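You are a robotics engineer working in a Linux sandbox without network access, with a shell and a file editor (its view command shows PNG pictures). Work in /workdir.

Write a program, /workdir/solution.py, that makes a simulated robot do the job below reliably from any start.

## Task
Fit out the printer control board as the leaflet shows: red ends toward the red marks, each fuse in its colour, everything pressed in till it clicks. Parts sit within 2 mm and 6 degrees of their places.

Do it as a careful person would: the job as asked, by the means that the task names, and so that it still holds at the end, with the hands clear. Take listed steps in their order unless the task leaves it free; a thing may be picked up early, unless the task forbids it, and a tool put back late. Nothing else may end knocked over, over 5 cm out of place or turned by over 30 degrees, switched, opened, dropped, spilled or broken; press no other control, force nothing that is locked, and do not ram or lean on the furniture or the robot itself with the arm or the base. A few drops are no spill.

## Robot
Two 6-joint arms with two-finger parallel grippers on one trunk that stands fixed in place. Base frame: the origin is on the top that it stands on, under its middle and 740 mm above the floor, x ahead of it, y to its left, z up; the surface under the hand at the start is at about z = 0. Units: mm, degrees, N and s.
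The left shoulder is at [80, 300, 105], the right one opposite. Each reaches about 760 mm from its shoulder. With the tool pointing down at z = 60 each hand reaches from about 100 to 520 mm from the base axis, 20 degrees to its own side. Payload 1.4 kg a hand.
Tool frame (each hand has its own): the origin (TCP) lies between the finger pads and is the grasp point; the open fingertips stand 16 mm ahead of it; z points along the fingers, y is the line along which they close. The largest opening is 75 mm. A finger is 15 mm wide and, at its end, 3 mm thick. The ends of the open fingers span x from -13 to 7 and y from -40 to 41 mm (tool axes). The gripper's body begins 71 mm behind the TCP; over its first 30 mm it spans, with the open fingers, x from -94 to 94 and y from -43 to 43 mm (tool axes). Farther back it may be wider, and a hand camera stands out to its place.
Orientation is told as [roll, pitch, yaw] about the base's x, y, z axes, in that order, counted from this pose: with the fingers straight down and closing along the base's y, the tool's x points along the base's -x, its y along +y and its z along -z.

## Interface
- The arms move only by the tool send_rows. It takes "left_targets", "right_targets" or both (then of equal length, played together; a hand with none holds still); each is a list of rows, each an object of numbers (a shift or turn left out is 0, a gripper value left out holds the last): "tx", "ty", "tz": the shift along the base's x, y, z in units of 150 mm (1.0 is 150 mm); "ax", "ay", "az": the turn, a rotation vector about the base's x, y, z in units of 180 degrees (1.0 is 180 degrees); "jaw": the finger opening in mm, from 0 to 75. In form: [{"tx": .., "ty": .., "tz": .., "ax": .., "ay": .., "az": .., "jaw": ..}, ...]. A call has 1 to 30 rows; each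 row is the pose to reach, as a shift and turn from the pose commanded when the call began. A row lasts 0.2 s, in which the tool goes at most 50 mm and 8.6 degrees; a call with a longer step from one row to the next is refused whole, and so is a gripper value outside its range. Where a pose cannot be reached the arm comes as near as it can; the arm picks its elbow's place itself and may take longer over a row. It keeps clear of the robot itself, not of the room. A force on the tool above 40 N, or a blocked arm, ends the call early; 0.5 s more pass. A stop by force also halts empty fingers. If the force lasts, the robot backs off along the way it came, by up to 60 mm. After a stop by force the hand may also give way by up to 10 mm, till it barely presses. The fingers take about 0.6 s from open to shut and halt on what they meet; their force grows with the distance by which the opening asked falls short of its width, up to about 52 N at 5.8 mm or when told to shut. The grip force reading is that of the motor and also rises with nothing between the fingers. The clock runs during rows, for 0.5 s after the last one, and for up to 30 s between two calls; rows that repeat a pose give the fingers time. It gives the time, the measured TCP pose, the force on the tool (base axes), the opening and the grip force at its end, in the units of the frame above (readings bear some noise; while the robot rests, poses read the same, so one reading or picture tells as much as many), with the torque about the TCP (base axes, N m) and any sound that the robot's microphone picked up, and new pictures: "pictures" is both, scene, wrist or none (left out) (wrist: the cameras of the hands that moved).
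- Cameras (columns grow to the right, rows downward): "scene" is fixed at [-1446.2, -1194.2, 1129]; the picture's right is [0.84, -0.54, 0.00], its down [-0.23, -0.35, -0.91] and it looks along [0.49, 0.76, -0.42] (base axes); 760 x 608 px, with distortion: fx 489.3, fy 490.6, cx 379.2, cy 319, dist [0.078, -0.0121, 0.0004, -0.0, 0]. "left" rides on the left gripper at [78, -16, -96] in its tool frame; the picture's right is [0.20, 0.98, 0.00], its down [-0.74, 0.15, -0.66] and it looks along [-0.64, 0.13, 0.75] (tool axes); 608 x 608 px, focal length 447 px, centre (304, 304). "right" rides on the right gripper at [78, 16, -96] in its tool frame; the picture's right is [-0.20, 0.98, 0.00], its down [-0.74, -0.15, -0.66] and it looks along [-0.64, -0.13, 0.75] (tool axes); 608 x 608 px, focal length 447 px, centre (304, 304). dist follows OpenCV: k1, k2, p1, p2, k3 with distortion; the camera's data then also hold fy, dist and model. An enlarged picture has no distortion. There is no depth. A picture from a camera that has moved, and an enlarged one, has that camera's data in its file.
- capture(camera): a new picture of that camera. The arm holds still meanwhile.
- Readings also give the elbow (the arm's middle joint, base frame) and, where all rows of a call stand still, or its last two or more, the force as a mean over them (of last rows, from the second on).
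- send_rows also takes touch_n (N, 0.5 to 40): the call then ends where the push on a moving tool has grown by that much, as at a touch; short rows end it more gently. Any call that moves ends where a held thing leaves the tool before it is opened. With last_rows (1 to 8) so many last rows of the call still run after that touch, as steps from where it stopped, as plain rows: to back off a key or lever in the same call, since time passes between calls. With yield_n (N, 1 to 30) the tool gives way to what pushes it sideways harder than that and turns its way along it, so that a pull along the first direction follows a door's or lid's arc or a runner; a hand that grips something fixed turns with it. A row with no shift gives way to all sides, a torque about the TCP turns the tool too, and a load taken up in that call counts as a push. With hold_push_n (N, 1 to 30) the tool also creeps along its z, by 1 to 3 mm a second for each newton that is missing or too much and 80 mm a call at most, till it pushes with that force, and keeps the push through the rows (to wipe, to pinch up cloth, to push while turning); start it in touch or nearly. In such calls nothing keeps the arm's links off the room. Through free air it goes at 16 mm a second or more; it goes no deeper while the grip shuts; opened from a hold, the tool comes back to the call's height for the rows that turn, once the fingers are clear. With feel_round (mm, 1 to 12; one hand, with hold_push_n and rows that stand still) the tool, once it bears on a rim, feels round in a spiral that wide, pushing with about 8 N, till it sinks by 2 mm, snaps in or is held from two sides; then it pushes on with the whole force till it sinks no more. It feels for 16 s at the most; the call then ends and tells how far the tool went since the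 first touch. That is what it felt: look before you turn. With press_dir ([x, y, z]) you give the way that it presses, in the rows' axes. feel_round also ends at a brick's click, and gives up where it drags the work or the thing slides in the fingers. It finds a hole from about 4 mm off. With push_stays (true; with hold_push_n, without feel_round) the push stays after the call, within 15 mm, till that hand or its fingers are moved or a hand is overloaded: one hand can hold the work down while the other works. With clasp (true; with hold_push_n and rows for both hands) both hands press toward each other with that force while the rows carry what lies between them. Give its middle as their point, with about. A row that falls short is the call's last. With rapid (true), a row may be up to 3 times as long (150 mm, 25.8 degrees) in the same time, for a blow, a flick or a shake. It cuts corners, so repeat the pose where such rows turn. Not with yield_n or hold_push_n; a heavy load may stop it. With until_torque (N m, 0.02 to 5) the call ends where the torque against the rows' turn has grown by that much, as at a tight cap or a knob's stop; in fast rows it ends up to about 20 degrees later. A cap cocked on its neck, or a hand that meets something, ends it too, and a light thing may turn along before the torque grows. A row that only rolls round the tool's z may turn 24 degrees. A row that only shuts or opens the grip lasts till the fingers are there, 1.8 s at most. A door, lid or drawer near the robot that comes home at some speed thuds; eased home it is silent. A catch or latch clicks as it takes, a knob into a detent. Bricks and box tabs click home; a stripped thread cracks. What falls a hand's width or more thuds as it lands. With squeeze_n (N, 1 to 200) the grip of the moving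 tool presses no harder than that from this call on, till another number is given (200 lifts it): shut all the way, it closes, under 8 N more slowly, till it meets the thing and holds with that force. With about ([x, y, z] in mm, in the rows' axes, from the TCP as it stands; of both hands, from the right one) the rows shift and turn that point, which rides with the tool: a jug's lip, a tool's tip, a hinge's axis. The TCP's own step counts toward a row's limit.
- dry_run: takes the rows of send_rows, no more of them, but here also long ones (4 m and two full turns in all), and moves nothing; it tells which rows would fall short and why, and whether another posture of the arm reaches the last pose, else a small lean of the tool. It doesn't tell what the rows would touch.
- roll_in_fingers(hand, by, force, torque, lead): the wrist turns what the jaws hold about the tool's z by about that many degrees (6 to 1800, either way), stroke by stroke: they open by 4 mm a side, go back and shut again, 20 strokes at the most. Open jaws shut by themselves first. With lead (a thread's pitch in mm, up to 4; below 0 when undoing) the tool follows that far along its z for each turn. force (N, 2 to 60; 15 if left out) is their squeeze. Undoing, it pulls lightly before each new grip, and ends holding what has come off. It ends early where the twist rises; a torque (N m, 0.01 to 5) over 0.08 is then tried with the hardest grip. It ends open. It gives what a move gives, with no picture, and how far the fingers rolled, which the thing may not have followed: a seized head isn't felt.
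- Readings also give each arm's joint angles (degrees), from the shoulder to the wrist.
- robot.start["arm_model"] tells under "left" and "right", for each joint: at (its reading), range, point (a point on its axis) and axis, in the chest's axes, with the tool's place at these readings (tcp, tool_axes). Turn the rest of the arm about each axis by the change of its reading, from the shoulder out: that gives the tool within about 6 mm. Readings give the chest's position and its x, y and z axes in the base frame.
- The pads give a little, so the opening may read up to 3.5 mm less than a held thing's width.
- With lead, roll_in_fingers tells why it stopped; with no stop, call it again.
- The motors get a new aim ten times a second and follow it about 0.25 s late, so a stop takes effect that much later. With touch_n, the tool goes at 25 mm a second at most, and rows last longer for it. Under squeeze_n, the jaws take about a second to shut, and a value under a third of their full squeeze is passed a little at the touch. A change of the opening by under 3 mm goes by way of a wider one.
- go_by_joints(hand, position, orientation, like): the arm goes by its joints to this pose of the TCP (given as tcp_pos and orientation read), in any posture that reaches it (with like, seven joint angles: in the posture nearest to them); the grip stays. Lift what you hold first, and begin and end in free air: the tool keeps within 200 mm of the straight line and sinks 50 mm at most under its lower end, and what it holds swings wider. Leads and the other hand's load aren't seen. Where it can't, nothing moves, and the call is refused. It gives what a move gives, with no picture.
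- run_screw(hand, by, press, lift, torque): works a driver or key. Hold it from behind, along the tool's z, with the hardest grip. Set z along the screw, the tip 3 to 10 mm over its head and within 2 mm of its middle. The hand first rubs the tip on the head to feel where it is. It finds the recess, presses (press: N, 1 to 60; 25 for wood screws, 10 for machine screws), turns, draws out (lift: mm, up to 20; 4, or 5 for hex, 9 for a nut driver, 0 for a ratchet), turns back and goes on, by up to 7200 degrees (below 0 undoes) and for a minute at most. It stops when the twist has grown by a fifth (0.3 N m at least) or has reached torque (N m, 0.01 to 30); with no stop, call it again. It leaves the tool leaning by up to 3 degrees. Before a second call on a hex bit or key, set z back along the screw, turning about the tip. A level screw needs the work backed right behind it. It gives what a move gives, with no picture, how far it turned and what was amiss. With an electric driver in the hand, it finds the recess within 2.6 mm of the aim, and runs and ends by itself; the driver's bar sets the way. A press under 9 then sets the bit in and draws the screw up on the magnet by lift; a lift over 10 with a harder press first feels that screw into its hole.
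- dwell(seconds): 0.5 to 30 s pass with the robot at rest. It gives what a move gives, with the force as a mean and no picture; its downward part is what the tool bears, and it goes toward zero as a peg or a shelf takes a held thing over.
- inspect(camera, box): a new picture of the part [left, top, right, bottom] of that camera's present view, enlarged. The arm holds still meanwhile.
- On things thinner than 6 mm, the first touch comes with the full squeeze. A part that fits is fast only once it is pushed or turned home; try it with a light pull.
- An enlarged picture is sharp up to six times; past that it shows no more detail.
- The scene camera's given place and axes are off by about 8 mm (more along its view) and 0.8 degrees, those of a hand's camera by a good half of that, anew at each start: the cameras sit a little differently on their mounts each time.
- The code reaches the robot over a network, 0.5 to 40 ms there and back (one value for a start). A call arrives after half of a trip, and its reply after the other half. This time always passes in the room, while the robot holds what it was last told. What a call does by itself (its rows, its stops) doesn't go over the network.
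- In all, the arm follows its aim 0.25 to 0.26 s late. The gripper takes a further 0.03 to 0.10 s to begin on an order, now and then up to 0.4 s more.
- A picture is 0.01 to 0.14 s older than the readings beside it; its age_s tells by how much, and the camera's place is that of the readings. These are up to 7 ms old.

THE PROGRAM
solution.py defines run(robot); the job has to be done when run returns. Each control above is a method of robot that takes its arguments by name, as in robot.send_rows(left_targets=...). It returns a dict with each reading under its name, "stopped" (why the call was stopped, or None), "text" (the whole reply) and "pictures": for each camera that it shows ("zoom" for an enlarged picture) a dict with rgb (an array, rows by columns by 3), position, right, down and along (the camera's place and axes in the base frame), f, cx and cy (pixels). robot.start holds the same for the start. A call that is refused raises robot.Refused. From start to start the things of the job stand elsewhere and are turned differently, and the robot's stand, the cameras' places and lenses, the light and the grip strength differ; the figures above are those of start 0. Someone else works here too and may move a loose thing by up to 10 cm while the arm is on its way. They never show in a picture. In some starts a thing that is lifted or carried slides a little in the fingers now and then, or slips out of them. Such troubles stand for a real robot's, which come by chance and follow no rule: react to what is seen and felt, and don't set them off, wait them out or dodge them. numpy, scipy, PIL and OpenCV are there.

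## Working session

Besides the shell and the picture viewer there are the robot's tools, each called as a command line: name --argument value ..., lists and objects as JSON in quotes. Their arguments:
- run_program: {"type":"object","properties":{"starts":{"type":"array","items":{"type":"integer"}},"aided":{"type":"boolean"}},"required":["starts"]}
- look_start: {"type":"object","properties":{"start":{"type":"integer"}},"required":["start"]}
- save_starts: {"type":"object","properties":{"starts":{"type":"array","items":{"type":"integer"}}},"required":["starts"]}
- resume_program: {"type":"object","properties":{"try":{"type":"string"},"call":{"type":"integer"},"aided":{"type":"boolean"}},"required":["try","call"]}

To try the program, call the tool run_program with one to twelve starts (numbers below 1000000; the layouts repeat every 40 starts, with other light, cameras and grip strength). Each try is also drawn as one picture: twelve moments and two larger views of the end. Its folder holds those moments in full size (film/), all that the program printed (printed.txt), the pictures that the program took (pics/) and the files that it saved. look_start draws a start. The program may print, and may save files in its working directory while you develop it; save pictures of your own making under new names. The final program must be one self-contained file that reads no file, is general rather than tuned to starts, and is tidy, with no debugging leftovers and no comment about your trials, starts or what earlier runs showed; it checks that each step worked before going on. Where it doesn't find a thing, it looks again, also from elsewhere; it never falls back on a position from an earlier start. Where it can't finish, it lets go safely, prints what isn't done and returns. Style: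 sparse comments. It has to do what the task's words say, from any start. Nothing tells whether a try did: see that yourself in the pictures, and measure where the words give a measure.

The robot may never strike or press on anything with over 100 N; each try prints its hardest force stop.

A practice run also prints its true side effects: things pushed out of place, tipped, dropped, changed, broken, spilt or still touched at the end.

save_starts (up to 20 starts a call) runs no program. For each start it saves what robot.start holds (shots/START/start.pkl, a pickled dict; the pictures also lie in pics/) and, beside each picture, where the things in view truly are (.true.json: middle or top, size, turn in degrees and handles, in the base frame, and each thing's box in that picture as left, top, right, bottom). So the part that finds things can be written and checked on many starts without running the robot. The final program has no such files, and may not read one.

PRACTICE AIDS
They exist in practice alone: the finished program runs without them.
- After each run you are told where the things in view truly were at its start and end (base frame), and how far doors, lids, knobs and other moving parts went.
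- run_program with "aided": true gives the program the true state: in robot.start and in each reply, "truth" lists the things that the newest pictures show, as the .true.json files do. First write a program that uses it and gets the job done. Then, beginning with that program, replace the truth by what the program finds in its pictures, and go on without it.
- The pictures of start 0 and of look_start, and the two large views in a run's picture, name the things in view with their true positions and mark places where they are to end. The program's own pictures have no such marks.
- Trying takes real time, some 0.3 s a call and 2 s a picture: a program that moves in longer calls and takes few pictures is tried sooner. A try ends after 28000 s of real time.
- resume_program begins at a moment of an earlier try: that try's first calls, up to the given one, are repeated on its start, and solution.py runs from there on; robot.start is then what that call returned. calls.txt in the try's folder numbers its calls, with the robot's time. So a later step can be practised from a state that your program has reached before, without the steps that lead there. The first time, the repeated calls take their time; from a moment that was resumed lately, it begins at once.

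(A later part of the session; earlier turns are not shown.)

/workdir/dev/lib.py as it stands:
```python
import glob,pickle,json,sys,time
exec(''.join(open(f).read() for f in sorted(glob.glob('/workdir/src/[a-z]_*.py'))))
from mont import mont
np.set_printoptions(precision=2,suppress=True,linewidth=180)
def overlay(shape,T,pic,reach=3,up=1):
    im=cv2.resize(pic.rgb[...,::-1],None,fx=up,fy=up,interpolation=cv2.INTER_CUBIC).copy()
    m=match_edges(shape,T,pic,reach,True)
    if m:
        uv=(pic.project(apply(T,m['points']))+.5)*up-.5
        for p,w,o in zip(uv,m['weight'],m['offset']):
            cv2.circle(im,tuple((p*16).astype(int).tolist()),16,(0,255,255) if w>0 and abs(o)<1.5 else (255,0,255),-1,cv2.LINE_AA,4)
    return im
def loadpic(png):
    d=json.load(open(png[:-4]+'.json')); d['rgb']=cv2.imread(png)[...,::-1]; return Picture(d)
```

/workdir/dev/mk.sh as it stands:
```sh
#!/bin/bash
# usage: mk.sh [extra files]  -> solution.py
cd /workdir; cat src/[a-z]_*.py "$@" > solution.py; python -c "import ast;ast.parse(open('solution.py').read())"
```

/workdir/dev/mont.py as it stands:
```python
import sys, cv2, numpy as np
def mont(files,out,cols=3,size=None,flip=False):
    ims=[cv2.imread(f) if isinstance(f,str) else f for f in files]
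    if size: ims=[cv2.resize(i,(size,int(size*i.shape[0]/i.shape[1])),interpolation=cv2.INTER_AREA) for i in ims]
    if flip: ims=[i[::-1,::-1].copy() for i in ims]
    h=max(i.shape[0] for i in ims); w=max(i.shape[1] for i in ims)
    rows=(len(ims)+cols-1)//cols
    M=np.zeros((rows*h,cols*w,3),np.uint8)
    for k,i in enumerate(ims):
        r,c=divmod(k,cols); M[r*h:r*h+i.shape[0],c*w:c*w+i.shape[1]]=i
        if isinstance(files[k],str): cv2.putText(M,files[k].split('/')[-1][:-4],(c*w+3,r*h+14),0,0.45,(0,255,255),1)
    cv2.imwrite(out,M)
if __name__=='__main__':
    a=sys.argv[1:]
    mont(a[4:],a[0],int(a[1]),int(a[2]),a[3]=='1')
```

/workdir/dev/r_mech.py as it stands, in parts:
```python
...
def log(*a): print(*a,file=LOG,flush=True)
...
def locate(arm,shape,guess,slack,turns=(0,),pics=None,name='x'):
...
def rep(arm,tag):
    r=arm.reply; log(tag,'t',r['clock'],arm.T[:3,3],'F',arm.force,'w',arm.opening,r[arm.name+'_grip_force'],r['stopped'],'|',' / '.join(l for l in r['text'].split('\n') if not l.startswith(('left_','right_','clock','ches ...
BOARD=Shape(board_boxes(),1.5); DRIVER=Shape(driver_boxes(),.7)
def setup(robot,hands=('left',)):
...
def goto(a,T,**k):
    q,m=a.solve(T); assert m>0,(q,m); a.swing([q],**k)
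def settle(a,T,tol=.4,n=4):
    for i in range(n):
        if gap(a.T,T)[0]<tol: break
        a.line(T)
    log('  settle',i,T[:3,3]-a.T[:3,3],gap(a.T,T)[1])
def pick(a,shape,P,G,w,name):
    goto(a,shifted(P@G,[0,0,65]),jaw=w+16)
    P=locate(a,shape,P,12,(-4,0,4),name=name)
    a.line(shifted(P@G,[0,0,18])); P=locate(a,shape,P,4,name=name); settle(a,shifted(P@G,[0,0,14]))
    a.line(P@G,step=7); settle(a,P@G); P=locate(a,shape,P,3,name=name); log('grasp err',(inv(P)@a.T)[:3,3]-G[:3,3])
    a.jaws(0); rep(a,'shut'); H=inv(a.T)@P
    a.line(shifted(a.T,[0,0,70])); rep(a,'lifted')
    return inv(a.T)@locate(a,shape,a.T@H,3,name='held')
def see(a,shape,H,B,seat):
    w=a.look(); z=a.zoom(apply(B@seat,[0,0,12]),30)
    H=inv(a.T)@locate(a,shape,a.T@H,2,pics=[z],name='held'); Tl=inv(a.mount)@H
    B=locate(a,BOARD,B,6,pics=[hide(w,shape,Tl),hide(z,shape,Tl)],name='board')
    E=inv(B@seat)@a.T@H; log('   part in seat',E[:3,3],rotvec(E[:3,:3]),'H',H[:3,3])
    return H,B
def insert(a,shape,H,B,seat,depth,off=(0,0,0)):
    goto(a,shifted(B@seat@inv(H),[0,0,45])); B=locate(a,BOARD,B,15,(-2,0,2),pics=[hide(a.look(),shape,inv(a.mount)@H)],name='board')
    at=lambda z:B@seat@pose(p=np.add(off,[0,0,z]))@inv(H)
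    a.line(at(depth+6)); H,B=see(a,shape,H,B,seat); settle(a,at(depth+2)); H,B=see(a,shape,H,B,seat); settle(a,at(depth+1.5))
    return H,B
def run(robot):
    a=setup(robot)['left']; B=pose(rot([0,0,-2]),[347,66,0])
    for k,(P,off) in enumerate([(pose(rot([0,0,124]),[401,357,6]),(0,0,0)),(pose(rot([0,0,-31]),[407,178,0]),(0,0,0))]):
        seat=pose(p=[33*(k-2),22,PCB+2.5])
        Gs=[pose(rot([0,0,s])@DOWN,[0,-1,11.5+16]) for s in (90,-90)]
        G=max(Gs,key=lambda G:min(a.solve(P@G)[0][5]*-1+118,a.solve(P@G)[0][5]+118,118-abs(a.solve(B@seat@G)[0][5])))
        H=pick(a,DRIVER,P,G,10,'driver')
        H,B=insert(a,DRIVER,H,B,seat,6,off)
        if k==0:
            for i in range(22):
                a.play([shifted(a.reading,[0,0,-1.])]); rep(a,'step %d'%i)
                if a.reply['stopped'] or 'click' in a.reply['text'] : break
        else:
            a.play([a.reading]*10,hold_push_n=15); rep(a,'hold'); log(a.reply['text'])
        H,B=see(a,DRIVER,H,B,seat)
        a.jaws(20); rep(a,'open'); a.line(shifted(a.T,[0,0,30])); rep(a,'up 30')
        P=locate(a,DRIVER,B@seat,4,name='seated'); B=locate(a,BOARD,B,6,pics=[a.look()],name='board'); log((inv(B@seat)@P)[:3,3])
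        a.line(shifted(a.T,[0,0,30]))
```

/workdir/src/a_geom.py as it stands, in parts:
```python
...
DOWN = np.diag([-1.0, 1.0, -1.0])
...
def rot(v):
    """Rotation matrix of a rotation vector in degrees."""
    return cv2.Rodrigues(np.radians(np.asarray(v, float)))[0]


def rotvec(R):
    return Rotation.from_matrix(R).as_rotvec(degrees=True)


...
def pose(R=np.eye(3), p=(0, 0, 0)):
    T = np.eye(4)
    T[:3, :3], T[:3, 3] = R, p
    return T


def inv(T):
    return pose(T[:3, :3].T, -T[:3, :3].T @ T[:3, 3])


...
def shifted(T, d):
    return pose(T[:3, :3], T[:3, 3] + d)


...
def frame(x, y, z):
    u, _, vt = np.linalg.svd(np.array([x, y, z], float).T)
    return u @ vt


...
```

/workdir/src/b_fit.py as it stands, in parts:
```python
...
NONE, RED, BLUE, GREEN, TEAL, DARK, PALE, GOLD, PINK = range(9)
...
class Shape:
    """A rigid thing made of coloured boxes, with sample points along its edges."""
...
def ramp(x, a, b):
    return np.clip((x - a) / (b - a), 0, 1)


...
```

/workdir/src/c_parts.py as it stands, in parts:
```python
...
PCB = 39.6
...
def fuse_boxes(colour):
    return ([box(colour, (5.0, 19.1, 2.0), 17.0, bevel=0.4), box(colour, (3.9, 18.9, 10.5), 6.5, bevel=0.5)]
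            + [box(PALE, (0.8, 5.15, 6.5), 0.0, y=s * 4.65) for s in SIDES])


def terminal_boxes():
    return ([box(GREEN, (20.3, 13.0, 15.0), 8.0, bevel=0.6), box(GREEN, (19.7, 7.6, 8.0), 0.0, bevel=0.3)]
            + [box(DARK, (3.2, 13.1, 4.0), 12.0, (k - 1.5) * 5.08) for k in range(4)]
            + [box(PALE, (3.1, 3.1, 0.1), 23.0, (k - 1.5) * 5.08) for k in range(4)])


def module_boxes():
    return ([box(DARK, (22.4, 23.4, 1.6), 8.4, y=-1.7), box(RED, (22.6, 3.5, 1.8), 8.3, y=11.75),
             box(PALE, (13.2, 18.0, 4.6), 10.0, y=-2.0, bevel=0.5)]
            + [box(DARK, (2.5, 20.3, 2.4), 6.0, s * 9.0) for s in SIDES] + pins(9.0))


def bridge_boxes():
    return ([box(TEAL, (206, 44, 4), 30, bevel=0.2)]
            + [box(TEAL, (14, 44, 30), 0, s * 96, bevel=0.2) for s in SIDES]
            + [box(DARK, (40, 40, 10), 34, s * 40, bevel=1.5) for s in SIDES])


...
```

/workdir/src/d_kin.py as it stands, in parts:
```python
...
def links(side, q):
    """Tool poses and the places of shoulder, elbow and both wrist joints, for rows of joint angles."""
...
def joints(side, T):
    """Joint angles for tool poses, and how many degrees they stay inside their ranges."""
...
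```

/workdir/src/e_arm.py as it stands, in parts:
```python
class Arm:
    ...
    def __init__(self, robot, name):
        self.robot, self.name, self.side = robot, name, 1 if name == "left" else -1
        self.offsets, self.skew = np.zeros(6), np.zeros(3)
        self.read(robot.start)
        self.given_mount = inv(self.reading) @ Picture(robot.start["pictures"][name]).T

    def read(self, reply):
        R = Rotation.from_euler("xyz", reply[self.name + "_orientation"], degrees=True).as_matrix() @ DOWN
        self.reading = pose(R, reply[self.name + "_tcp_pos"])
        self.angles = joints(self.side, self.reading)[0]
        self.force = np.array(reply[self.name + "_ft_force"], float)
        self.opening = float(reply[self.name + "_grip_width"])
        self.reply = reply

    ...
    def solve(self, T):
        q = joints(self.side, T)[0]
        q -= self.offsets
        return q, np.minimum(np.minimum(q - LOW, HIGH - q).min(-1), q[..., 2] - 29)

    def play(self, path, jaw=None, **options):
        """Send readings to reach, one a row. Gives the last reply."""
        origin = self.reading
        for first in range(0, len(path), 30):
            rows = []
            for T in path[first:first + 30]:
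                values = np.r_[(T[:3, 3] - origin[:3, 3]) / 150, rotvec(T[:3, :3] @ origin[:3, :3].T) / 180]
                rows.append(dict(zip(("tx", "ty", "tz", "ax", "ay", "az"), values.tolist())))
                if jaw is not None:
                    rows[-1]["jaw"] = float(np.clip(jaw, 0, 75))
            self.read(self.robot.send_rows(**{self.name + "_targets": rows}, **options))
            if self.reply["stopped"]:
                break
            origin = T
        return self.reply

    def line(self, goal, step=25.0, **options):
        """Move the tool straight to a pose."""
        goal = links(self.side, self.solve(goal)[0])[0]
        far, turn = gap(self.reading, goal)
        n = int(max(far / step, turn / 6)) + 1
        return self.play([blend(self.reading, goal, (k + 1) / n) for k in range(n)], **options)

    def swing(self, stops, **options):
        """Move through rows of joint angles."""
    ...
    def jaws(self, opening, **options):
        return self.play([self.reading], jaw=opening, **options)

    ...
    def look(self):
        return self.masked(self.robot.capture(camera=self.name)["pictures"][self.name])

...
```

```bash
cd /workdir; python - <<'E'
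import json,glob
T={}
for f in glob.glob('shots/0/pics/*.true.json')+['runs/011_start0/truth.json']:
    d=json.load(open(f)); d=d['things'] if isinstance(d,dict) and 'things' in d else d
    for t in (d.values() if isinstance(d,dict) else d): T[t['name'],tuple(t['centre'])]=(t['yaw'],t['tilt'])
for k,v in sorted(T.items()): print(k,v)
E
python - <<'E'
s=open('/workdir/dev/r_mech.py').read()
s=s[:s.index('def run(robot)')].replace("('left_','right_',","('left','right',")
open('/workdir/dev/r_base.py','w').write(s)
E
cat > dev/r_tol.py <<'E'
TERM=Shape(terminal_boxes(),.7); MOD=Shape(module_boxes(),.7); BRIDGE=Shape(bridge_boxes(),2)
def best(a,P,S,Gs):
    return max(Gs,key=lambda G:min(a.solve(P@G)[1],a.solve(S@G)[1],a.solve(shifted(S@G,[0,0,45]))[1]))
def trial(a,shape,H,B,seat,depth,offs):
    H,B=insert(a,shape,H,B,seat,depth,offs[0][:3])
    for o in offs:
        at=lambda z:B@seat@pose(rot([0,0,o[3]]),np.add(o[:3],[0,0,z]))@inv(H)
        a.line(at(depth+2)); settle(a,at(depth+2)); log('OFFSET',o); H,B=see(a,shape,H,B,seat)
        a.line(shifted(a.T,[0,0,-depth-12]),step=4,touch_n=10); rep(a,'down'); snap='heard' in a.reply['text']
        H,B=see(a,shape,H,B,seat)
        if snap: break
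        a.line(shifted(a.T,[0,0,10])); rep(a,'up10')
    a.line(shifted(a.T,[0,0,2])); rep(a,'up2')
    a.jaws(a.opening+10); rep(a,'open'); a.line(shifted(a.T,[0,0,30])); rep(a,'up 30')
    a.line(shifted(a.T,[0,0,30]))
def run(robot):
    A=setup(robot,('left','right')); a=A['left']; B=pose(rot([0,0,-2]),[347,66,0])
    A['right'].swing([np.array([-30,-20,100,80,90,0.])])
    for k,(P,offs) in enumerate([(pose(rot([0,0,124]),[401,357,6]),[(x,0,0,0) for x in (3,2.3,1.7,1.1,0)]),(pose(rot([0,0,-31]),[407,178,0]),[(0,x,0,0) for x in (3,2.3,1.7,1.1,0)]),(pose(rot([0,0,98]),[461,245,6]),[(0,0,0,x) for x in (14,10,6,0)])]):
        seat=pose(p=[33*(k-2),22,PCB+2.5])
        G=best(a,P,B@seat,[pose(rot([0,0,s])@DOWN,[0,-1,11.5+16]) for s in (90,-90)])
        trial(a,DRIVER,pick(a,DRIVER,P,G,10,'driver'),B,seat,6,offs)
    a.swing([np.array([-30,-20,100,80,90,0.])]); a=A['right']
    a.swing([np.array([10,-10,100,80,90,0.])])
    for x,P,offs in [(-8,pose(rot([0,0,158]),[272,-81,0]),[(x,0,0,0) for x in (3,2.3,1.7,1.1,0)]),(31,pose(rot([0,0,149]),[272,-240,6]),[(0,x,0,0) for x in (3,2.3,1.7,1.1,0)])]:
        seat=pose(rot([0,0,180]),[x,-30,PCB+.5])
        G=best(a,P,B@seat,[pose(rot([0,0,s])@DOWN,[0,0,13+16]) for s in (0,180)])
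        trial(a,TERM,pick(a,TERM,P,G,13,'term'),B,seat,8,offs)
E
dev/mk.sh dev/r_base.py dev/r_tol.py
```

```text
Traceback (most recent call last):
  File "<stdin>", line 5, in <module>
TypeError: list indices must be integers or slices, not str
```

run_program --starts '[0]'

```text
start 0: the program crashed; ended at 202 s after 257 calls; force stops 0; side effects: cb block0 is still touched; picture: runs/016_start0/film.png
truly, at the start (base frame, mm): control board middle [347.0, 66.0, 25.0], turned -2.0 degrees; stepper driver middle [407.0, 178.0, 11.0], turned -31.0 degrees; stepper driver middle [461.0, 245.0, 17.0], turned 98.0 degrees; stepper driver middle [401.0, 357.0, 17.0], turned 124.0 degrees; terminal block middle [272.0, -81.0, 12.0], turned 158.0 degrees; fan bridge middle [418.0, -288.0, 25.0], turned -127.0 degrees; driver tray middle [368.0, 338.0, 7.0], turned -91.0 degrees; fuse tray middle [346.0, -257.0, 7.0], turned -85.0 degrees; control board leaflet middle [616.0, 105.0, 133.0], turned -95.0 degrees; label feeder middle [319.0, -660.0, 38.0], turned -90.0 degrees; shipping label middle [286.0, -660.0, 75.0], turned -90.0 degrees; cable clip packet middle [148.0, -625.0, 13.0], turned -86.0 degrees
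truly, at the end (base frame, mm): control board middle [347.0, 66.0, 25.0], turned -2.0 degrees; stepper driver middle [315.0, 89.0, 53.0], turned -2.0 degrees; stepper driver middle [348.0, 88.0, 53.0], turned -1.0 degrees; stepper driver middle [168.0, 224.0, 11.0], turned -128.0 degrees; stepper driver middle [282.0, 89.0, 53.0], turned -2.0 degrees; blue fuse middle [171.0, -15.0, 2.0], turned -26.0 degrees; terminal block middle [271.0, -81.0, 80.0], turned 157.0 degrees; terminal block middle [272.0, -240.0, 18.0], turned -31.0 degrees; fan bridge middle [418.0, -288.0, 25.0], turned -127.0 degrees; fuse tray middle [346.0, -257.0, 7.0], turned -85.0 degrees; driver tray middle [368.0, 338.0, 7.0], turned -91.0 degrees; control board leaflet middle [616.0, 105.0, 133.0], turned -95.0 degrees; green wiping cloth middle [106.0, 782.0, 23.0], its own corners [[67.0, 887.0, 2.0], [71.0, 799.0, 1.0], [171.0, 703.0, 1.0], [78.0, 828.0, 24.0]], 18% lying open
Traceback (most recent call last):
  File "solution.py", line 675, in run
    trial(a,TERM,pick(a,TERM,P,G,13,'term'),B,seat,8,offs)
    ~~~~~^^^^^^^^^^^^^^^^^^^^^^^^^^^^^^^^^^^^^^^^^^^^^^^^^
  File "solution.py", line 652, in trial
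    H,B=insert(a,shape,H,B,seat,depth,offs[0][:3])
        ~~~~~~^^^^^^^^^^^^^^^^^^^^^^^^^^^^^^^^^^^^
  File "solution.py", line 644, in insert
    goto(a,shifted(B@seat@inv(H),[0,0,45])); B=locate(a,BOARD,B,15,(-2,0,2),pics=[hide(a.look(),shape,inv(a.mount)@H)],name='board')
    ~~~~^^^^^^^^^^^^^^^^^^^^^^^^^^^^^^^^^^^
  File "solution.py", line 623, in goto
    q,m=a.solve(T); assert m>0,(q,m); a.swing([q],**k)
                           ^^^
AssertionError: (array([  56.27,   31.85,   65.94,   80.9 ,   90.87, -123.67]), np.float64(-5.673136626521341))
```

```bash
cd /workdir; grep -E "OFFSET|part in seat|^down|^up|^open|^shut|grasp err" $(ls -d runs/* | tail -1)/log.txt | cut -c1-150
```

```text
grasp err [-0.26  0.83 -0.03]
shut t 22.8 [401.31 353.79  33.22] F [1.3 0.9 1.7] w 9.2 52.2 None | 
   part in seat [ 3.02 -0.22 14.61] [-0.42 -0.28 -0.07] H [-0.    0.02 27.03]
   part in seat [ 3.73 -0.14  7.4 ] [0.03 0.14 0.08] H [ 0.08 -0.03 26.87]
OFFSET (3, 0, 0, 0)
   part in seat [ 3.81 -0.97  8.96] [-0.09  0.09 -0.32] H [ 0.01 -0.02 26.94]
down t 43.8 [285.32  88.96  69.05] F [-1.8  0.7  0.1] w 9.2 51.8 stopped in row 5 (left hand): the force on the tool changed by as much as was asked; 
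   part in seat [ 3.42 -0.34 -0.19] [-0.02  0.04 -0.28] H [ 0.03  0.02 26.92]
up10 t 45.4 [285.73  88.75  76.83] F [-0.8  0.2 -0.8] w 9.2 52.0 None | 
OFFSET (2.3, 0, 0, 0)
   part in seat [3.04 0.01 8.37] [ 0.09 -0.06  0.24] H [ 0.12 -0.03 26.76]
down t 51.1 [284.03  90.25  75.4 ] F [-2.4  2.9  0.3] w 9.2 52.3 stopped in row 3 (left hand): the force on the tool changed by as much as was asked; 
   part in seat [2.11 1.03 5.96] [0.42 0.01 0.18] H [-0.01  0.03 27.01]
up10 t 52.5 [283.94  90.25  82.79] F [-0.1  0.2 -1.9] w 9.2 51.8 None | 
OFFSET (1.7, 0, 0, 0)
   part in seat [ 2.38 -0.34  7.71] [-0.28  0.19 -0.2 ] H [ 0.1  -0.08 26.76]
down t 58.4 [283.63  89.28  74.89] F [-1.7  1.8 -0.2] w 9.2 51.9 stopped in row 3 (left hand): the force on the tool changed by as much as was asked; 
   part in seat [2.21 0.06 5.87] [-0.36 -0.27 -0.26] H [ 0.    0.03 26.96]
up10 t 59.9 [284.53  88.66  83.28] F [-1.   0.8 -2.2] w 9.2 51.9 None | 
OFFSET (1.1, 0, 0, 0)
   part in seat [1.69 0.23 7.79] [-0.07  0.17  0.17] H [ 0.05 -0.02 26.82]
down t 63.3 [283.03  89.67  75.49] F [-3.3  3.8 -0.2] w 9.2 51.5 stopped in row 3 (left hand): the force on the tool changed by as much as was asked; 
   part in seat [1.4 0.6 6.5] [ 0.27 -0.11 -0.05] H [ 0.09 -0.03 26.83]
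up10 t 65.0 [282.74  89.67  82.97] F [ 1.9 -1.3 -0.9] w 9.2 51.7 None | 
OFFSET (0, 0, 0, 0)
   part in seat [ 0.72 -0.67  8.48] [-0.03 -0.07  0.05] H [ 0.03  0.02 26.98]
down t 70.8 [281.33  88.49  69.2 ] F [-1.4  3.9 -1.7] w 9.2 51.5 stopped in row 5 (left hand): the force on the tool changed by as much as was asked; 
   part in seat [-0.03 -0.19  0.15] [-0.27  0.03 -0.03] H [ 0.12 -0.08 26.7 ]
up2 t 72.4 [281.43  88.59  69.5 ] F [-2.9  4.9 -4.5] w 9.2 52.3 None | 
open t 74.2 [281.53  88.59  69.39] F [-0.4  1.6 -0.4] w 19.4 0.1 None | 
up 30 t 75.1 [281.15  88.66  99.42] F [ 0.9 -0.8 -2.6] w 19.4 0.1 None | 
grasp err [ 1.13 -0.02  0.95]
shut t 84.9 [406.22 173.27  28.79] F [-2.9  1.   0.1] w 9.4 52.0 None | 
   part in seat [ 0.52  3.89 14.52] [-0.02 -0.23  0.27] H [ 1.14  0.02 28.29]
   part in seat [0.46 3.18 7.38] [0.23 0.23 0.19] H [ 1.22  0.03 28.23]
OFFSET (0, 3, 0, 0)
   part in seat [0.19 3.53 7.6 ] [-0.   0.1  0.1] H [ 1.26  0.01 28.14]
down t 96.6 [314.    91.69  76.73] F [-2.9  2.9 -0.2] w 9.4 52.2 stopped in row 3 (left hand): the force on the tool changed by as much as was asked; 
   part in seat [-0.77  4.6   6.07] [ 0.16 -0.4  -0.19] H [ 1.23  0.02 28.2 ]
up10 t 98.2 [314.5   90.48  85.43] F [-0.3  1.2 -1.9] w 9.4 52.2 None | 
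OFFSET (0, 2.3, 0, 0)
   part in seat [0.61 2.43 8.36] [-0.11  0.07  0.21] H [ 1.22  0.01 28.19]
down t 103.9 [314.2   90.37  76.56] F [-4.   3.3 -0.9] w 9.4 52.0 stopped in row 3 (left hand): the force on the tool changed by as much as was asked;
   part in seat [-0.6   3.79  5.79] [ 0.29 -0.03  0.07] H [ 1.26  0.03 28.19]
up10 t 105.5 [315.61  89.75  85.36] F [-2.1  1.4 -2.9] w 9.4 51.7 None | 
OFFSET (0, 1.7, 0, 0)
   part in seat [-0.21  2.18  6.83] [ 0.06  0.15 -0.03] H [ 1.26  0.02 28.16]
down t 111.4 [313.8   89.99  77.04] F [-3.7  3.  -0.3] w 9.4 52.4 stopped in row 3 (left hand): the force on the tool changed by as much as was asked;
   part in seat [-0.95  3.    6.26] [ 0.1  -0.31 -0.17] H [ 1.22  0.05 28.24]
up10 t 113.1 [314.4   89.17  84.74] F [-2.8  2.1 -2.1] w 9.4 52.6 None | 
OFFSET (0, 1.1, 0, 0)
   part in seat [-0.1   0.98  7.14] [-0.24  0.19  0.01] H [ 1.21  0.03 28.25]
down t 119.1 [314.78  87.77  71.18] F [-1.  -0.1  0. ] w 9.4 51.7 stopped in row 5 (left hand): the force on the tool changed by as much as was asked;
   part in seat [ 0.11 -0.27  0.01] [-0.7  -0.27  0.02] H [ 1.23  0.06 28.24]
up2 t 120.7 [314.39  87.28  71.38] F [-5.5  4.7 -6. ] w 9.4 52.1 None | 
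open t 122.0 [314.38  86.88  71.09] F [ 0.3 -0.7 -0.9] w 19.3 0.0 None | 
up 30 t 122.9 [314.92  87.74 100.85] F [-1.3  1.4 -2. ] w 19.3 0.3 None | 
grasp err [-1.04 -0.74  0.63]
shut t 137.3 [463.88 241.25  35.87] F [ 3.1 -0.3 -0.3] w 9.3 51.8 None | 
   part in seat [-0.26  0.57 13.  ] [-0.22 -0.   -0.22] H [ 1.95  0.03 27.82]
   part in seat [ 1.71 -0.49  8.23] [-0.21 -0.37  0.23] H [ 1.82  0.08 28.02]
OFFSET (0, 0, 0, 14)
   part in seat [-0.98 -0.64  8.16] [-0.21 -0.11 13.81] H [ 1.87  0.1  27.93]
down t 154.7 [346.86  85.25  76.98] F [-4.2  3.3 -0.8] w 9.3 52.2 stopped in row 3 (left hand): the force on the tool changed by as much as was asked;
   part in seat [-1.52 -0.11  6.03] [-0.18 -0.01 13.93] H [ 1.84  0.07 27.97]
up10 t 156.2 [347.57  84.74  86.18] F [-2.   1.5 -2.8] w 9.3 52.0 None | 
OFFSET (0, 0, 0, 10)
   part in seat [0.2  0.92 7.14] [ 0.09  0.15 10.23] H [ 2.    0.04 27.68]
down t 161.8 [347.55  86.35  76.79] F [-4.3  3.2 -1.8] w 9.3 52.1 stopped in row 3 (left hand): the force on the tool changed by as much as was asked;
   part in seat [-0.35  1.31  5.64] [ 0.39 -0.01  9.94] H [ 1.89  0.05 27.94]
up10 t 163.5 [348.86  85.63  85.5 ] F [-2.1  2.3 -0.9] w 9.3 51.9 None | 
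OFFSET (0, 0, 0, 6)
   part in seat [0.8  0.43 9.07] [-0.23  0.01  6.17] H [ 1.99  0.01 27.68]
down t 169.6 [347.73  86.86  77.  ] F [-3.5  2.6 -1.1] w 9.3 52.0 stopped in row 4 (left hand): the force on the tool changed by as much as was asked;
   part in seat [-0.35  1.46  6.37] [ 0.14 -0.1   5.93] H [ 1.98  0.01 27.71]
up10 t 171.3 [348.34  86.35  85.59] F [-2.4  2.7 -1.7] w 9.3 51.6 None | 
OFFSET (0, 0, 0, 0)
   part in seat [0.83 0.75 6.98] [0.08 0.07 0.51] H [ 1.95 -0.01 27.74]
down t 177.4 [347.41  84.72  70.92] F [-4.1  3.2 -2.2] w 9.3 51.8 stopped in row 5 (left hand): the force on the tool changed by as much as was asked;
   part in seat [ 0.12 -0.21  0.06] [-0.22 -0.42  0.32] H [ 1.92  0.07 27.75]
up2 t 179.0 [347.22  84.42  71.42] F [-5.6  4.5 -7.1] w 9.3 51.6 None | 
open t 181.1 [346.92  84.23  71.22] F [-1.1  0.3 -0.4] w 19.4 0.0 None | 
up 30 t 182.1 [347.95  85.09 101.2 ] F [ 0.1  0.8 -2. ] w 19.4 0.0 None | 
grasp err [-0.52  0.66  0.47]
shut t 200.5 [268.44 -81.99  28.62] F [-1.3 -2.5 -0.6] w 12.1 51.7 None | 
```

```bash
cd /workdir; cat > dev/r_fric.py <<'E'
def run(robot):
    A=setup(robot,('left',)); a=A['left']; B=pose(rot([0,0,-2]),[347,66,0]); rng=np.random.default_rng(0); L=[]
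    for p,yaw in (([330,100,95],60),([250,130,95],-100)):
        goto(a,pose(rot([0,0,yaw])@DOWN,p)); cmd=a.angles.copy(); q0=cmd.copy()
        for i in range(70):
            new=q0+rng.normal(size=6)*[.25,.25,.25,.4,.4,.5]*(1 if i%10 else 4) if i%3!=2 else cmd+rng.normal(size=6)*.08
            T0,T1=links(1,cmd)[0],links(1,new)[0]
            v=np.r_[(T1[:3,3]-T0[:3,3])/150,rotvec(T1[:3,:3]@T0[:3,:3].T)/180]
            a.read(robot.send_rows(left_targets=[dict(zip(("tx", "ty", "tz", "ax", "ay", "az"),v.tolist()))]*(1 if i%2 else 3))); cmd=new
            T=None
            if i<25: T=locate(a,BOARD,B,8,pics=[a.look()],name='b'); B=T
            L.append((cmd,a.angles,a.T,T,a.force))
    pickle.dump(L,open('f.pkl','wb'))
E
dev/mk.sh dev/r_base.py dev/r_fric.py
```

```text
(no output)
```

run_program --starts '[0]'

```text
start 0: the program ran to its end; ended at 163 s after 197 calls; force stops 0; side effects: none; picture: runs/017_start0/film.png
truly, at the start (base frame, mm): control board middle [347.0, 66.0, 25.0], turned -2.0 degrees; stepper driver middle [407.0, 178.0, 11.0], turned -31.0 degrees; stepper driver middle [461.0, 245.0, 17.0], turned 98.0 degrees; stepper driver middle [401.0, 357.0, 17.0], turned 124.0 degrees; terminal block middle [272.0, -81.0, 12.0], turned 158.0 degrees; fan bridge middle [418.0, -288.0, 25.0], turned -127.0 degrees; driver tray middle [368.0, 338.0, 7.0], turned -91.0 degrees; fuse tray middle [346.0, -257.0, 7.0], turned -85.0 degrees; control board leaflet middle [616.0, 105.0, 133.0], turned -95.0 degrees; label feeder middle [319.0, -660.0, 38.0], turned -90.0 degrees; shipping label middle [286.0, -660.0, 75.0], turned -90.0 degrees; cable clip packet middle [148.0, -625.0, 13.0], turned -86.0 degrees
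truly, at the end (base frame, mm): control board middle [258.0, 103.0, 25.0], turned -6.0 degrees; blue fuse middle [171.0, -15.0, 2.0], turned -26.0 degrees; terminal block middle [272.0, -81.0, 12.0], turned 158.0 degrees; fan bridge middle [418.0, -288.0, 25.0], turned -127.0 degrees; fuse tray middle [346.0, -257.0, 7.0], turned -85.0 degrees; driver tray middle [368.0, 338.0, 7.0], turned -91.0 degrees; control board leaflet middle [616.0, 105.0, 133.0], turned -95.0 degrees; label feeder middle [319.0, -660.0, 38.0], turned -90.0 degrees; shipping label middle [286.0, -660.0, 75.0], turned -90.0 degrees; cable clip packet middle [148.0, -625.0, 13.0], turned -86.0 degrees
```

```bash
cd /workdir/dev; python -c "import matplotlib" ; cat > /tmp/v.py <<'E'
import sys; sys.path.insert(0,'/workdir/dev')
from lib import *
L=pickle.load(open(sorted(glob.glob('/workdir/runs/*/f.pkl'))[-1],'rb'))
im=np.full((900,1500,3),255,np.uint8)
for b in (0,1):
    S=L[70*b:70*b+70]; c=np.array([l[0] for l in S]); q=np.array([l[1] for l in S])
    e=(c-q)[1:]; dq=np.diff(q,axis=0); need=c[1:]-q[:-1]
    for j in range(6):
        ox,oy=250+500*(j%3),225+450*(j//3); cv2.line(im,(ox-240,oy),(ox+240,oy),(200,)*3); cv2.line(im,(ox,oy-215),(ox,oy+215),(200,)*3)
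        for k,(x,y) in enumerate(zip(need[:,j],e[:,j])): cv2.circle(im,(int(ox+np.clip(x*200,-240,240)),int(oy-y*300)),3,((255,0,0),(0,0,255))[b],-1 if k%2 else 1)
    print(np.array([l[3][:3,3] for l in S[:25]]).T); 
cv2.imwrite('/tmp/m.png',im)
E
python /tmp/v.py
```

```text
[[337.2  334.2  339.77 341.87 340.15 340.72 340.56 338.4  338.26 338.73 339.55 339.27 338.09 338.56 339.24 339.23 339.25 338.9  338.9  337.54 338.44 340.73 343.1  347.47 348.79]
 [ 60.3   56.13  58.04  68.06  64.89  65.48  65.21  70.44  70.58  70.27  70.01  68.43  69.48  70.32  71.14  73.02  71.5   71.45  72.05  70.66  75.54  91.56  93.36  85.63  87.7 ]
 [-14.05 -19.7  -18.7  -22.25 -23.11 -23.73 -22.4  -20.69 -20.66 -19.8  -19.19 -19.69 -20.5  -20.16 -20.06 -20.77 -20.78 -20.29 -21.   -20.66 -19.13  -3.64   5.41  28.31  33.75]]
[[341.75 332.46 325.95 318.52 311.71 304.96 298.71 292.91 288.5  285.08 278.81 274.16 272.76 267.74 264.07 258.75 258.3  253.61 252.46 250.91 250.74 251.26 252.42 252.14 250.68]
 [ 86.17  80.42  83.05  88.72  92.14  90.91  91.86  94.45  96.33  96.87  98.84 100.96 109.23 116.14 120.01 115.8  116.8  118.56 113.69 110.76 111.23 110.36 110.48 110.15 108.29]
 [ 34.63  29.34  24.57  21.67  17.9   14.37  10.4   10.38  10.12   9.37   8.73   7.88  16.03  21.95  19.01  21.87  23.38  21.73  17.66  15.71  16.44  14.49  14.92  14.7   11.64]]Traceback (most recent call last):
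  File "<string>", line 1, in <module>
    import matplotlib
ModuleNotFoundError: No module named 'matplotlib'
```

View /tmp/m.png

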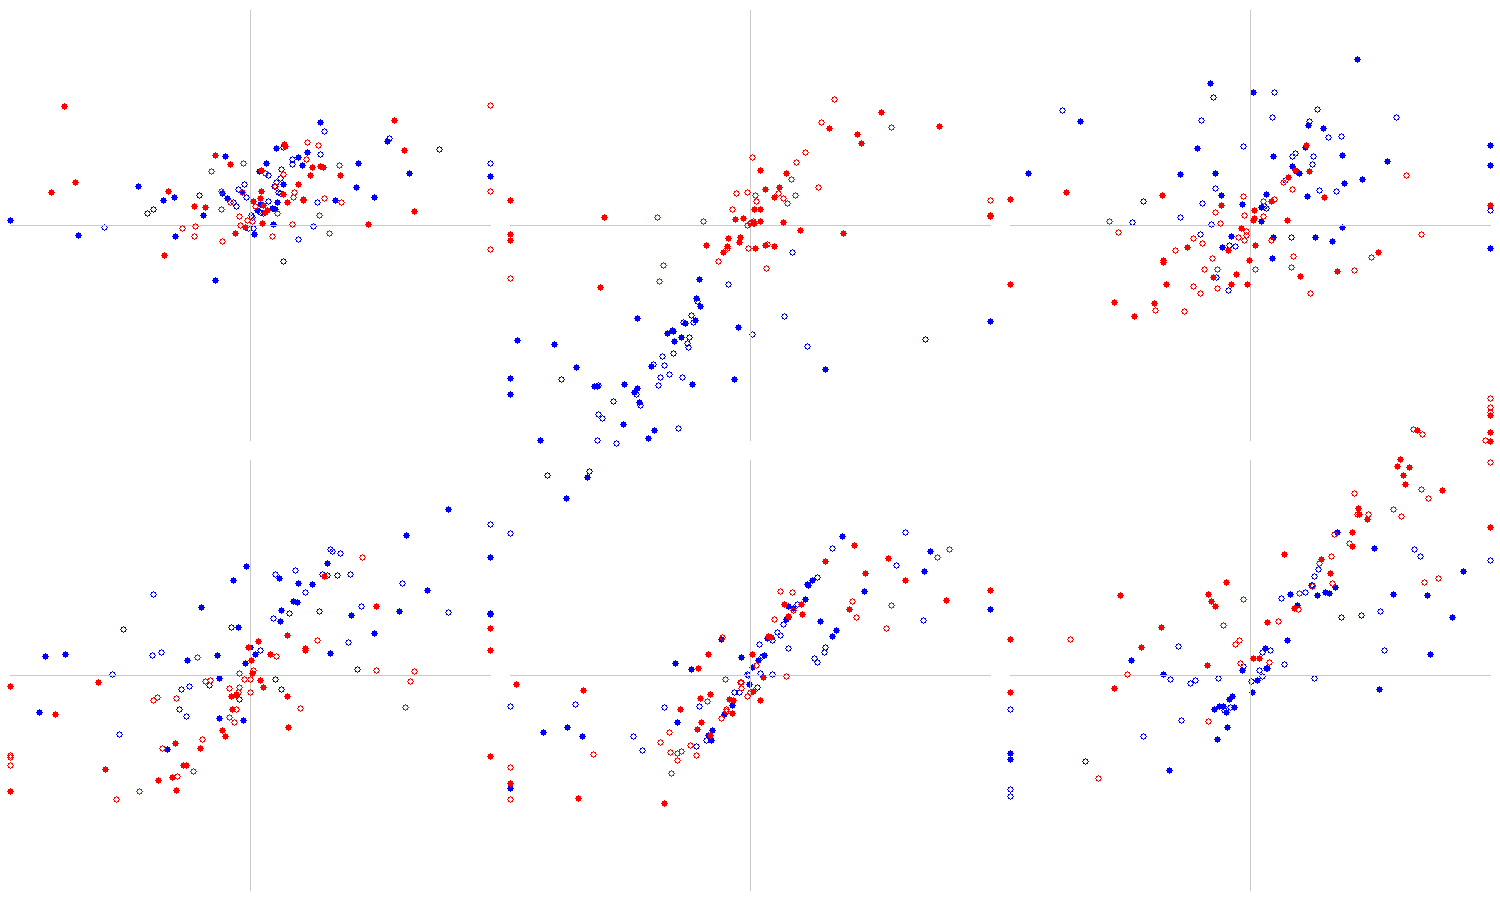

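```bash
cd /workdir/dev; cat > /tmp/v.py <<'E'
import sys; sys.path.insert(0,'/workdir/dev')
from lib import *
L=pickle.load(open(sorted(glob.glob('/workdir/runs/*/f.pkl'))[-1],'rb'))
for b in (0,1):
    S=L[70*b:70*b+70]; c=np.array([l[0] for l in S]); q=np.array([l[1] for l in S])
    dc=np.diff(c,axis=0); dq=np.diff(q,axis=0)
    def sim(d):
        lag=np.zeros(6); out=[]
        for k in range(len(dc)):
            new=np.clip(lag+dc[k],-d,d); out.append(dq[k]-(dc[k]-(new-lag))); lag=np.clip(lag+dc[k]-dq[k],-d,d)
        return np.array(out)
    R=np.array([sim(np.full(6,d)).std(0) for d in np.arange(0,.5,.04)]); print(R.T); d=R.argmin(0)*.04; print(d)
    for dd in (0*d,d):
        e=sim(dd); print((links(1,q[1:]+e)[0][:,:3,3]-links(1,q[1:])[0][:,:3,3]).std(0))
    P=links(1,q)[0][:,:3,3]-links(1,c)[0][:,:3,3]; print(P[:36].T)
    print((c-q)[:24].T)
E
python /tmp/v.py
```

```text
[[0.14 0.11 0.1  0.1  0.12 0.13 0.15 0.16 0.18 0.2  0.21 0.23 0.24]
 [0.22 0.2  0.17 0.16 0.16 0.16 0.16 0.17 0.18 0.19 0.2  0.21 0.22]
 [0.2  0.19 0.19 0.2  0.2  0.22 0.23 0.24 0.26 0.28 0.29 0.3  0.32]
 [0.24 0.21 0.19 0.18 0.17 0.16 0.17 0.18 0.2  0.22 0.23 0.25 0.26]
 [0.26 0.22 0.18 0.15 0.12 0.11 0.11 0.12 0.13 0.14 0.15 0.17 0.18]
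 [0.27 0.23 0.21 0.18 0.17 0.16 0.15 0.15 0.16 0.17 0.18 0.19 0.21]]
[0.08 0.16 0.04 0.2  0.24 0.24]
[0.79 0.65 0.78]
[0.63 0.5  0.65]
[[ 1.13 -0.16  0.54  1.52  0.97  1.25  1.51  0.15  0.49  1.82  0.72  0.88  1.32  1.24  1.26  1.2   1.31  1.31  1.41  2.93  2.72  1.96  2.32  1.66  1.69  1.54  1.29  1.54  1.08
   1.81  1.76  1.59  2.55  1.28  0.87  0.83]
 [ 0.6  -0.43 -0.17 -0.92 -0.58 -0.25 -1.31 -0.72 -0.4  -0.73 -0.26 -0.33  0.3  -0.71 -0.2  -0.09  0.04  0.2  -0.92 -0.77 -0.26 -0.04 -1.04 -1.23  0.64 -0.25 -0.86 -0.67 -0.48
  -0.26  0.47  0.82  0.85  0.16 -0.34 -0.3 ]
 [-1.18 -1.94 -2.1  -2.39 -1.5  -1.84 -2.19 -1.68 -0.77 -1.31 -1.56 -1.56 -1.85 -1.27 -1.16 -1.21 -2.79 -2.9  -1.63 -1.65 -1.36 -1.98 -1.11 -0.74 -2.41 -2.1  -1.82 -2.65 -1.72
  -1.82 -2.97 -1.85 -1.87 -2.82 -2.7  -1.87]]
[[ 0.04 -0.05  0.03 -0.01  0.05  0.14 -0.18 -0.01  0.07 -0.01  0.23  0.23  0.17  0.06  0.11  0.13  0.22  0.22 -0.04  0.29  0.34  0.1   0.21 -0.01]
 [-0.36 -0.37 -0.35 -0.4  -0.67 -0.59 -0.53 -0.37 -0.25 -0.51 -0.56 -0.53 -0.48 -0.3  -0.18 -0.51 -0.72 -0.82 -0.47 -0.63 -0.55 -0.68 -0.36 -0.26]
 [ 0.23  0.01 -0.04 -0.04  0.47  0.3   0.21  0.06  0.1   0.36  0.27  0.23  0.17  0.07 -0.04  0.35  0.23  0.34  0.23  0.36  0.32  0.42  0.15  0.15]
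 [-0.01  0.    0.16  0.5  -0.25 -0.04  0.28  0.08  0.04  0.02 -0.13 -0.04  0.07  0.21  0.3  -0.05  0.05 -0.08  0.14  0.33  0.24 -0.05  0.47  0.33]
 [-0.28  0.06  0.02  0.01  0.12  0.14 -0.22  0.18  0.18 -0.1   0.41  0.42  0.04  0.13  0.07  0.09  0.23  0.17 -0.03  0.32  0.31 -0.11  0.34  0.07]
 [ 0.36 -0.15 -0.12  0.08 -0.06  0.03 -0.05  0.04  0.02 -0.4   0.05  0.08  0.19 -0.29 -0.1   0.42  0.27  0.33 -0.17  0.3   0.23 -0.01  0.29 -0.01]]
[[0.12 0.12 0.13 0.14 0.16 0.17 0.19 0.2  0.22 0.23 0.24 0.25 0.27]
 [0.18 0.15 0.13 0.12 0.11 0.12 0.12 0.13 0.15 0.16 0.18 0.19 0.21]
 [0.14 0.13 0.13 0.13 0.14 0.16 0.17 0.19 0.21 0.22 0.24 0.25 0.27]
 [0.19 0.17 0.15 0.14 0.13 0.13 0.14 0.16 0.17 0.19 0.2  0.22 0.23]
 [0.27 0.24 0.21 0.18 0.16 0.14 0.13 0.12 0.12 0.12 0.13 0.14 0.16]
 [0.37 0.33 0.3  0.27 0.24 0.22 0.19 0.17 0.16 0.15 0.16 0.18 0.19]]
[0.04 0.16 0.08 0.2  0.32 0.36]
[0.8  0.75 0.75]
[0.47 0.57 0.42]
[[ 0.16  1.21  1.49  1.17  0.74  0.61  0.48  0.22  0.14  0.39 -0.47  0.14 -0.51  0.15  0.47 -0.89  0.22 -0.19  1.84  0.45  0.55 -0.31  0.26  0.16 -0.06  0.48  0.68  0.45 -0.47
  -0.73  0.43 -1.08 -0.11  0.39 -0.38 -0.07]
 [ 0.68  1.04  1.08  1.02  1.19  0.71  0.54  1.33  1.    2.21  0.78  0.62  0.58  0.59  0.4   0.59  2.08  1.42  0.36  1.53  0.81  0.38  1.58  1.74 -0.24  1.15  0.77  0.51  0.44
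   0.84 -0.18  0.51  1.32  0.34  1.17  1.15]
 [ 0.63 -0.48 -0.62 -0.25  0.45  0.77  0.06 -0.4  -0.63  0.22 -0.28  0.05 -0.58  0.39  0.44 -0.45  0.34  0.43  0.66 -0.65 -0.1  -0.25 -0.33 -0.71 -0.36 -0.76  0.22 -0.69 -0.8
  -0.71 -0.14  0.63 -0.03  0.09 -0.82 -0.36]]
[[ 0.33  0.11  0.08  0.08  0.19  0.09 -0.1   0.11  0.05  0.09  0.    0.03  0.11 -0.04  0.    0.17  0.35  0.27  0.23  0.08  0.09  0.08  0.27  0.27]
 [ 0.09 -0.18 -0.09  0.01 -0.03  0.01 -0.06  0.11 -0.07  0.01  0.03  0.01 -0.03  0.1   0.09  0.22  0.38  0.34 -0.02 -0.13 -0.07  0.11  0.17  0.11]
 [ 0.11  0.01 -0.12 -0.11  0.1   0.14  0.01 -0.23 -0.12 -0.04 -0.12 -0.02 -0.09 -0.04 -0.01 -0.29 -0.3  -0.23  0.18 -0.08  0.01 -0.15 -0.26 -0.29]
 [-0.2  -0.05  0.11  0.01 -0.23 -0.21 -0.04 -0.02 -0.12 -0.32 -0.07 -0.07 -0.13 -0.02  0.01  0.06 -0.02 -0.06 -0.07 -0.11 -0.07 -0.02  0.05  0.02]
 [ 0.35 -0.31 -0.43 -0.26 -0.12 -0.14 -0.41 -0.09 -0.08 -0.42 -0.06 -0.12  0.25 -0.25 -0.2   0.39  0.07  0.22 -0.07 -0.33 -0.18  0.19  0.02  0.03]
 [ 0.25  0.44  0.53  0.89  0.31  0.22 -0.04  0.62  0.7   0.31 -0.06  0.04  0.49 -0.16  0.03  0.25  0.38  0.39  0.87  0.12  0.05  0.53  0.23  0.37]]
```

```bash
cd /workdir; python - <<'E'
s=open('src/e_arm.py').read()
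s=s.replace("""        self.offsets, self.skew = np.zeros(6), np.zeros(3)
""","""        self.offsets, self.skew, self.lag = np.zeros(6), np.zeros(3), np.zeros(6)
""")
s=s.replace("""        origin = self.reading
        for first""","""        origin, before = self.reading, self.angles
        for first""")
s=s.replace("""            origin = T
        return self.reply
""","""            origin = T
        self.lag = np.clip(self.lag + joints(self.side, path[-1])[0] - self.angles, -PLAY, PLAY)
        if self.reply["stopped"]:
            self.lag[:] = 0
        return self.reply
""").replace("origin, before = self.reading, self.angles","origin = self.reading")
s=s.replace("""        goal = links(self.side, self.solve(goal)[0])[0]
""","""        q = self.solve(goal)[0]
        trust = ramp(np.abs(q - self.angles), 0.03, 0.15)
        goal = links(self.side, q + trust * (np.sign(q - self.angles) * PLAY - self.lag))[0]
""")
open('src/e_arm.py','w').write(s)
s=open('src/d_kin.py').read()
s=s.replace("AHEAD = ","PLAY = np.array([0.06, 0.15, 0.06, 0.2, 0.27, 0.3])  # how far each joint trails its command\nAHEAD = ",1)
open('src/d_kin.py','w').write(s)
E
cat > dev/r_ho.py <<'E'
FB=Shape(fuse_boxes(BLUE),.6); FR=Shape(fuse_boxes(RED),.6)
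def run(robot):
    A=setup(robot,('left','right')); a,b=A['left'],A['right']; B=pose(rot([0,0,-2]),[347,66,0]); rng=np.random.default_rng(0)
    b.swing([np.array([-10,-20,100,80,90,0.])])
    sh=FR; c=np.array([394,-65,2.3])
    goto(a,pose(DOWN,c+[0,0,95]),jaw=35)
    R=rot([0,0,-139])@rot([0,-86,0]); P=locate(a,sh,pose(R,c-R@sh.centre),15,range(0,360,10),name='fuse')
    G1=pose(frame(Z,Y,-X),[14.9,0,6.4])
    if a.solve(P@G1)[1]<3: a,b=b,a; log('swap'); b.swing([np.array([-10,-20,100,80,90,0.])])
    H=pick(a,sh,P,G1,14,'fuse'); log('H',inv(H)[:3,3])
    seat=pose(p=[-78,-27,PCB+2])
    G2s=[pose(rot([0,0,s])@DOWN,[0,0,29.5]) for s in (90,-90)]
    best=(-99,)
    for G2 in G2s:
        N_=20000; F=np.tile(np.eye(4),(N_,1,1)); F[:,:3,:3]=Rotation.random(N_,random_state=1).as_matrix(); F[:,:3,3]=rng.uniform([300,-60,150],[400,60,220],(N_,3))
        Ta,Tb=F@inv(H),F@G2; m=np.minimum(np.minimum(a.solve(Ta)[1],b.solve(Tb)[1]),b.solve(Tb@pose(p=[0,0,-60]))[1])
        m[(Ta[:,2,2]>-.1)|(Tb[:,2,2]>-.1)]=-99
        k=m.argmax(); log(m[k],F[k],a.solve(Ta[k]),b.solve(Tb[k]))
        if m[k]>best[0]: best=(m[k],F[k],G2)
    _,F,G2=best
    a.line(shifted(a.T,[0,0,40])); goto(a,F@inv(H)); F=a.T@H
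    goto(b,F@G2@pose(p=[0,0,-60]),jaw=22); rep(b,'near')
    a.look(); P=locate(b,sh,F,10,name='air')
    b.line(P@G2@pose(p=[0,0,-20])); rep(b,'20'); P=locate(b,sh,P,4,name='air')
    b.line(P@G2@pose(p=[0,0,-8])); rep(b,'8'); P=locate(b,sh,P,3,name='air'); settle(b,P@G2@pose(p=[0,0,-8]))
    b.line(P@G2,step=5); rep(b,'0'); settle(b,P@G2); P=locate(b,sh,P,3,name='air'); log((inv(P)@b.T)[:3,3]); a.look(); b.look(); robot.capture(camera='scene')
    b.jaws(0); rep(b,'shut'); H=inv(b.T)@P
    a.jaws(32); a.line(a.T@pose(p=[0,0,-50])); rep(a,'back')
    H=inv(b.T)@locate(b,sh,b.T@H,3,name='held'); log(inv(H)[:3,3],rotvec(inv(H)[:3,:3]@G2[:3,:3].T))
    a.swing([np.array([-10,-20,100,80,90,0.])])
    seat=max([seat,seat@pose(rot([0,0,180]))],key=lambda s:b.solve(shifted(B@s@inv(H),[0,0,45]))[1])
    trial(b,sh,H,B,seat,6.5,[(3,0,0,0),(2,0,0,0),(0,3,0,0),(0,2,0,0),(1.2,0,0,0),(0,0,0,0)])
E
python - <<'E'
s=open('/workdir/dev/r_tol.py').read()
open('/workdir/dev/r_base.py','a').write(s[:s.index('def run(robot)')])
E
dev/mk.sh dev/r_base.py dev/r_ho.py
```

```text
(no output)
```

run_program --starts '[0]'

```text
start 0: the program crashed; ended at 12 s after 11 calls; force stops 0; side effects: none; picture: runs/018_start0/film.png
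truly, at the start (base frame, mm): control board middle [347.0, 66.0, 25.0], turned -2.0 degrees; stepper driver middle [407.0, 178.0, 11.0], turned -31.0 degrees; stepper driver middle [461.0, 245.0, 17.0], turned 98.0 degrees; stepper driver middle [401.0, 357.0, 17.0], turned 124.0 degrees; terminal block middle [272.0, -81.0, 12.0], turned 158.0 degrees; fan bridge middle [418.0, -288.0, 25.0], turned -127.0 degrees; driver tray middle [368.0, 338.0, 7.0], turned -91.0 degrees; fuse tray middle [346.0, -257.0, 7.0], turned -85.0 degrees; control board leaflet middle [616.0, 105.0, 133.0], turned -95.0 degrees; label feeder middle [319.0, -660.0, 38.0], turned -90.0 degrees; shipping label middle [286.0, -660.0, 75.0], turned -90.0 degrees; cable clip packet middle [148.0, -625.0, 13.0], turned -86.0 degrees
truly, at the end (base frame, mm): control board middle [347.0, 66.0, 25.0], turned -2.0 degrees; stepper driver middle [401.0, 357.0, 17.0], turned 124.0 degrees; terminal block middle [272.0, -81.0, 12.0], turned 158.0 degrees; fan bridge middle [418.0, -288.0, 25.0], turned -127.0 degrees; fuse tray middle [346.0, -257.0, 7.0], turned -85.0 degrees; driver tray middle [368.0, 338.0, 7.0], turned -91.0 degrees; shipping label middle [286.0, -660.0, 75.0], turned -90.0 degrees; cable clip packet middle [148.0, -625.0, 13.0], turned -86.0 degrees; label feeder middle [319.0, -660.0, 38.0], turned -90.0 degrees; printed pulley middle [48.0, -630.0, 13.0], turned -90.0 degrees; control board leaflet middle [616.0, 105.0, 133.0], turned -95.0 degrees; printed house middle [148.0, -720.0, 20.0], turned -96.0 degrees
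Traceback (most recent call last):
  File "solution.py", line 674, in run
    goto(a,pose(DOWN,c+[0,0,95]),jaw=35)
    ~~~~^^^^^^^^^^^^^^^^^^^^^^^^^^^^^^^^
  File "solution.py", line 629, in goto
    q,m=a.solve(T); assert m>0,(q,m); a.swing([q],**k)
                           ^^^
AssertionError: (array([ 43.63,  66.26,  12.71, 101.73,  89.58,  42.17]), np.float64(-16.290887046052834))
```

```bash
cd /workdir; grep -v "^board" $(ls -d runs/* | tail -1)/log.txt | cut -c1-250 | sed 's/(right hand): the force on the tool changed by as much as was asked//' | head -70
```

```text
left 296 [  78.52  -17.85 -101.47]
right 293 [ 75.24  17.43 -95.72]
```

```bash
cd /workdir; sed -i 's/sh=FR; c=np.array(\[394,-65,2.3\])/sh=FB; c=np.array([171,-15,2.3])/; s/seat=pose(p=\[-78/seat=pose(p=[-46/' dev/r_ho.py
sed -i "s/    if a.solve(P@G1)\[1\]<3: a,b=b,a; log('swap'); b.swing.*/    if a.solve(P@G1)[1]<3: a,b=b,a; log('swap'); b.line(shifted(b.T,[0,0,40])); b.swing([np.array([-10,-20,100,80,90,0.])])/" dev/r_ho.py; dev/mk.sh dev/r_base.py dev/r_ho.py
```

```text
(no output)
```

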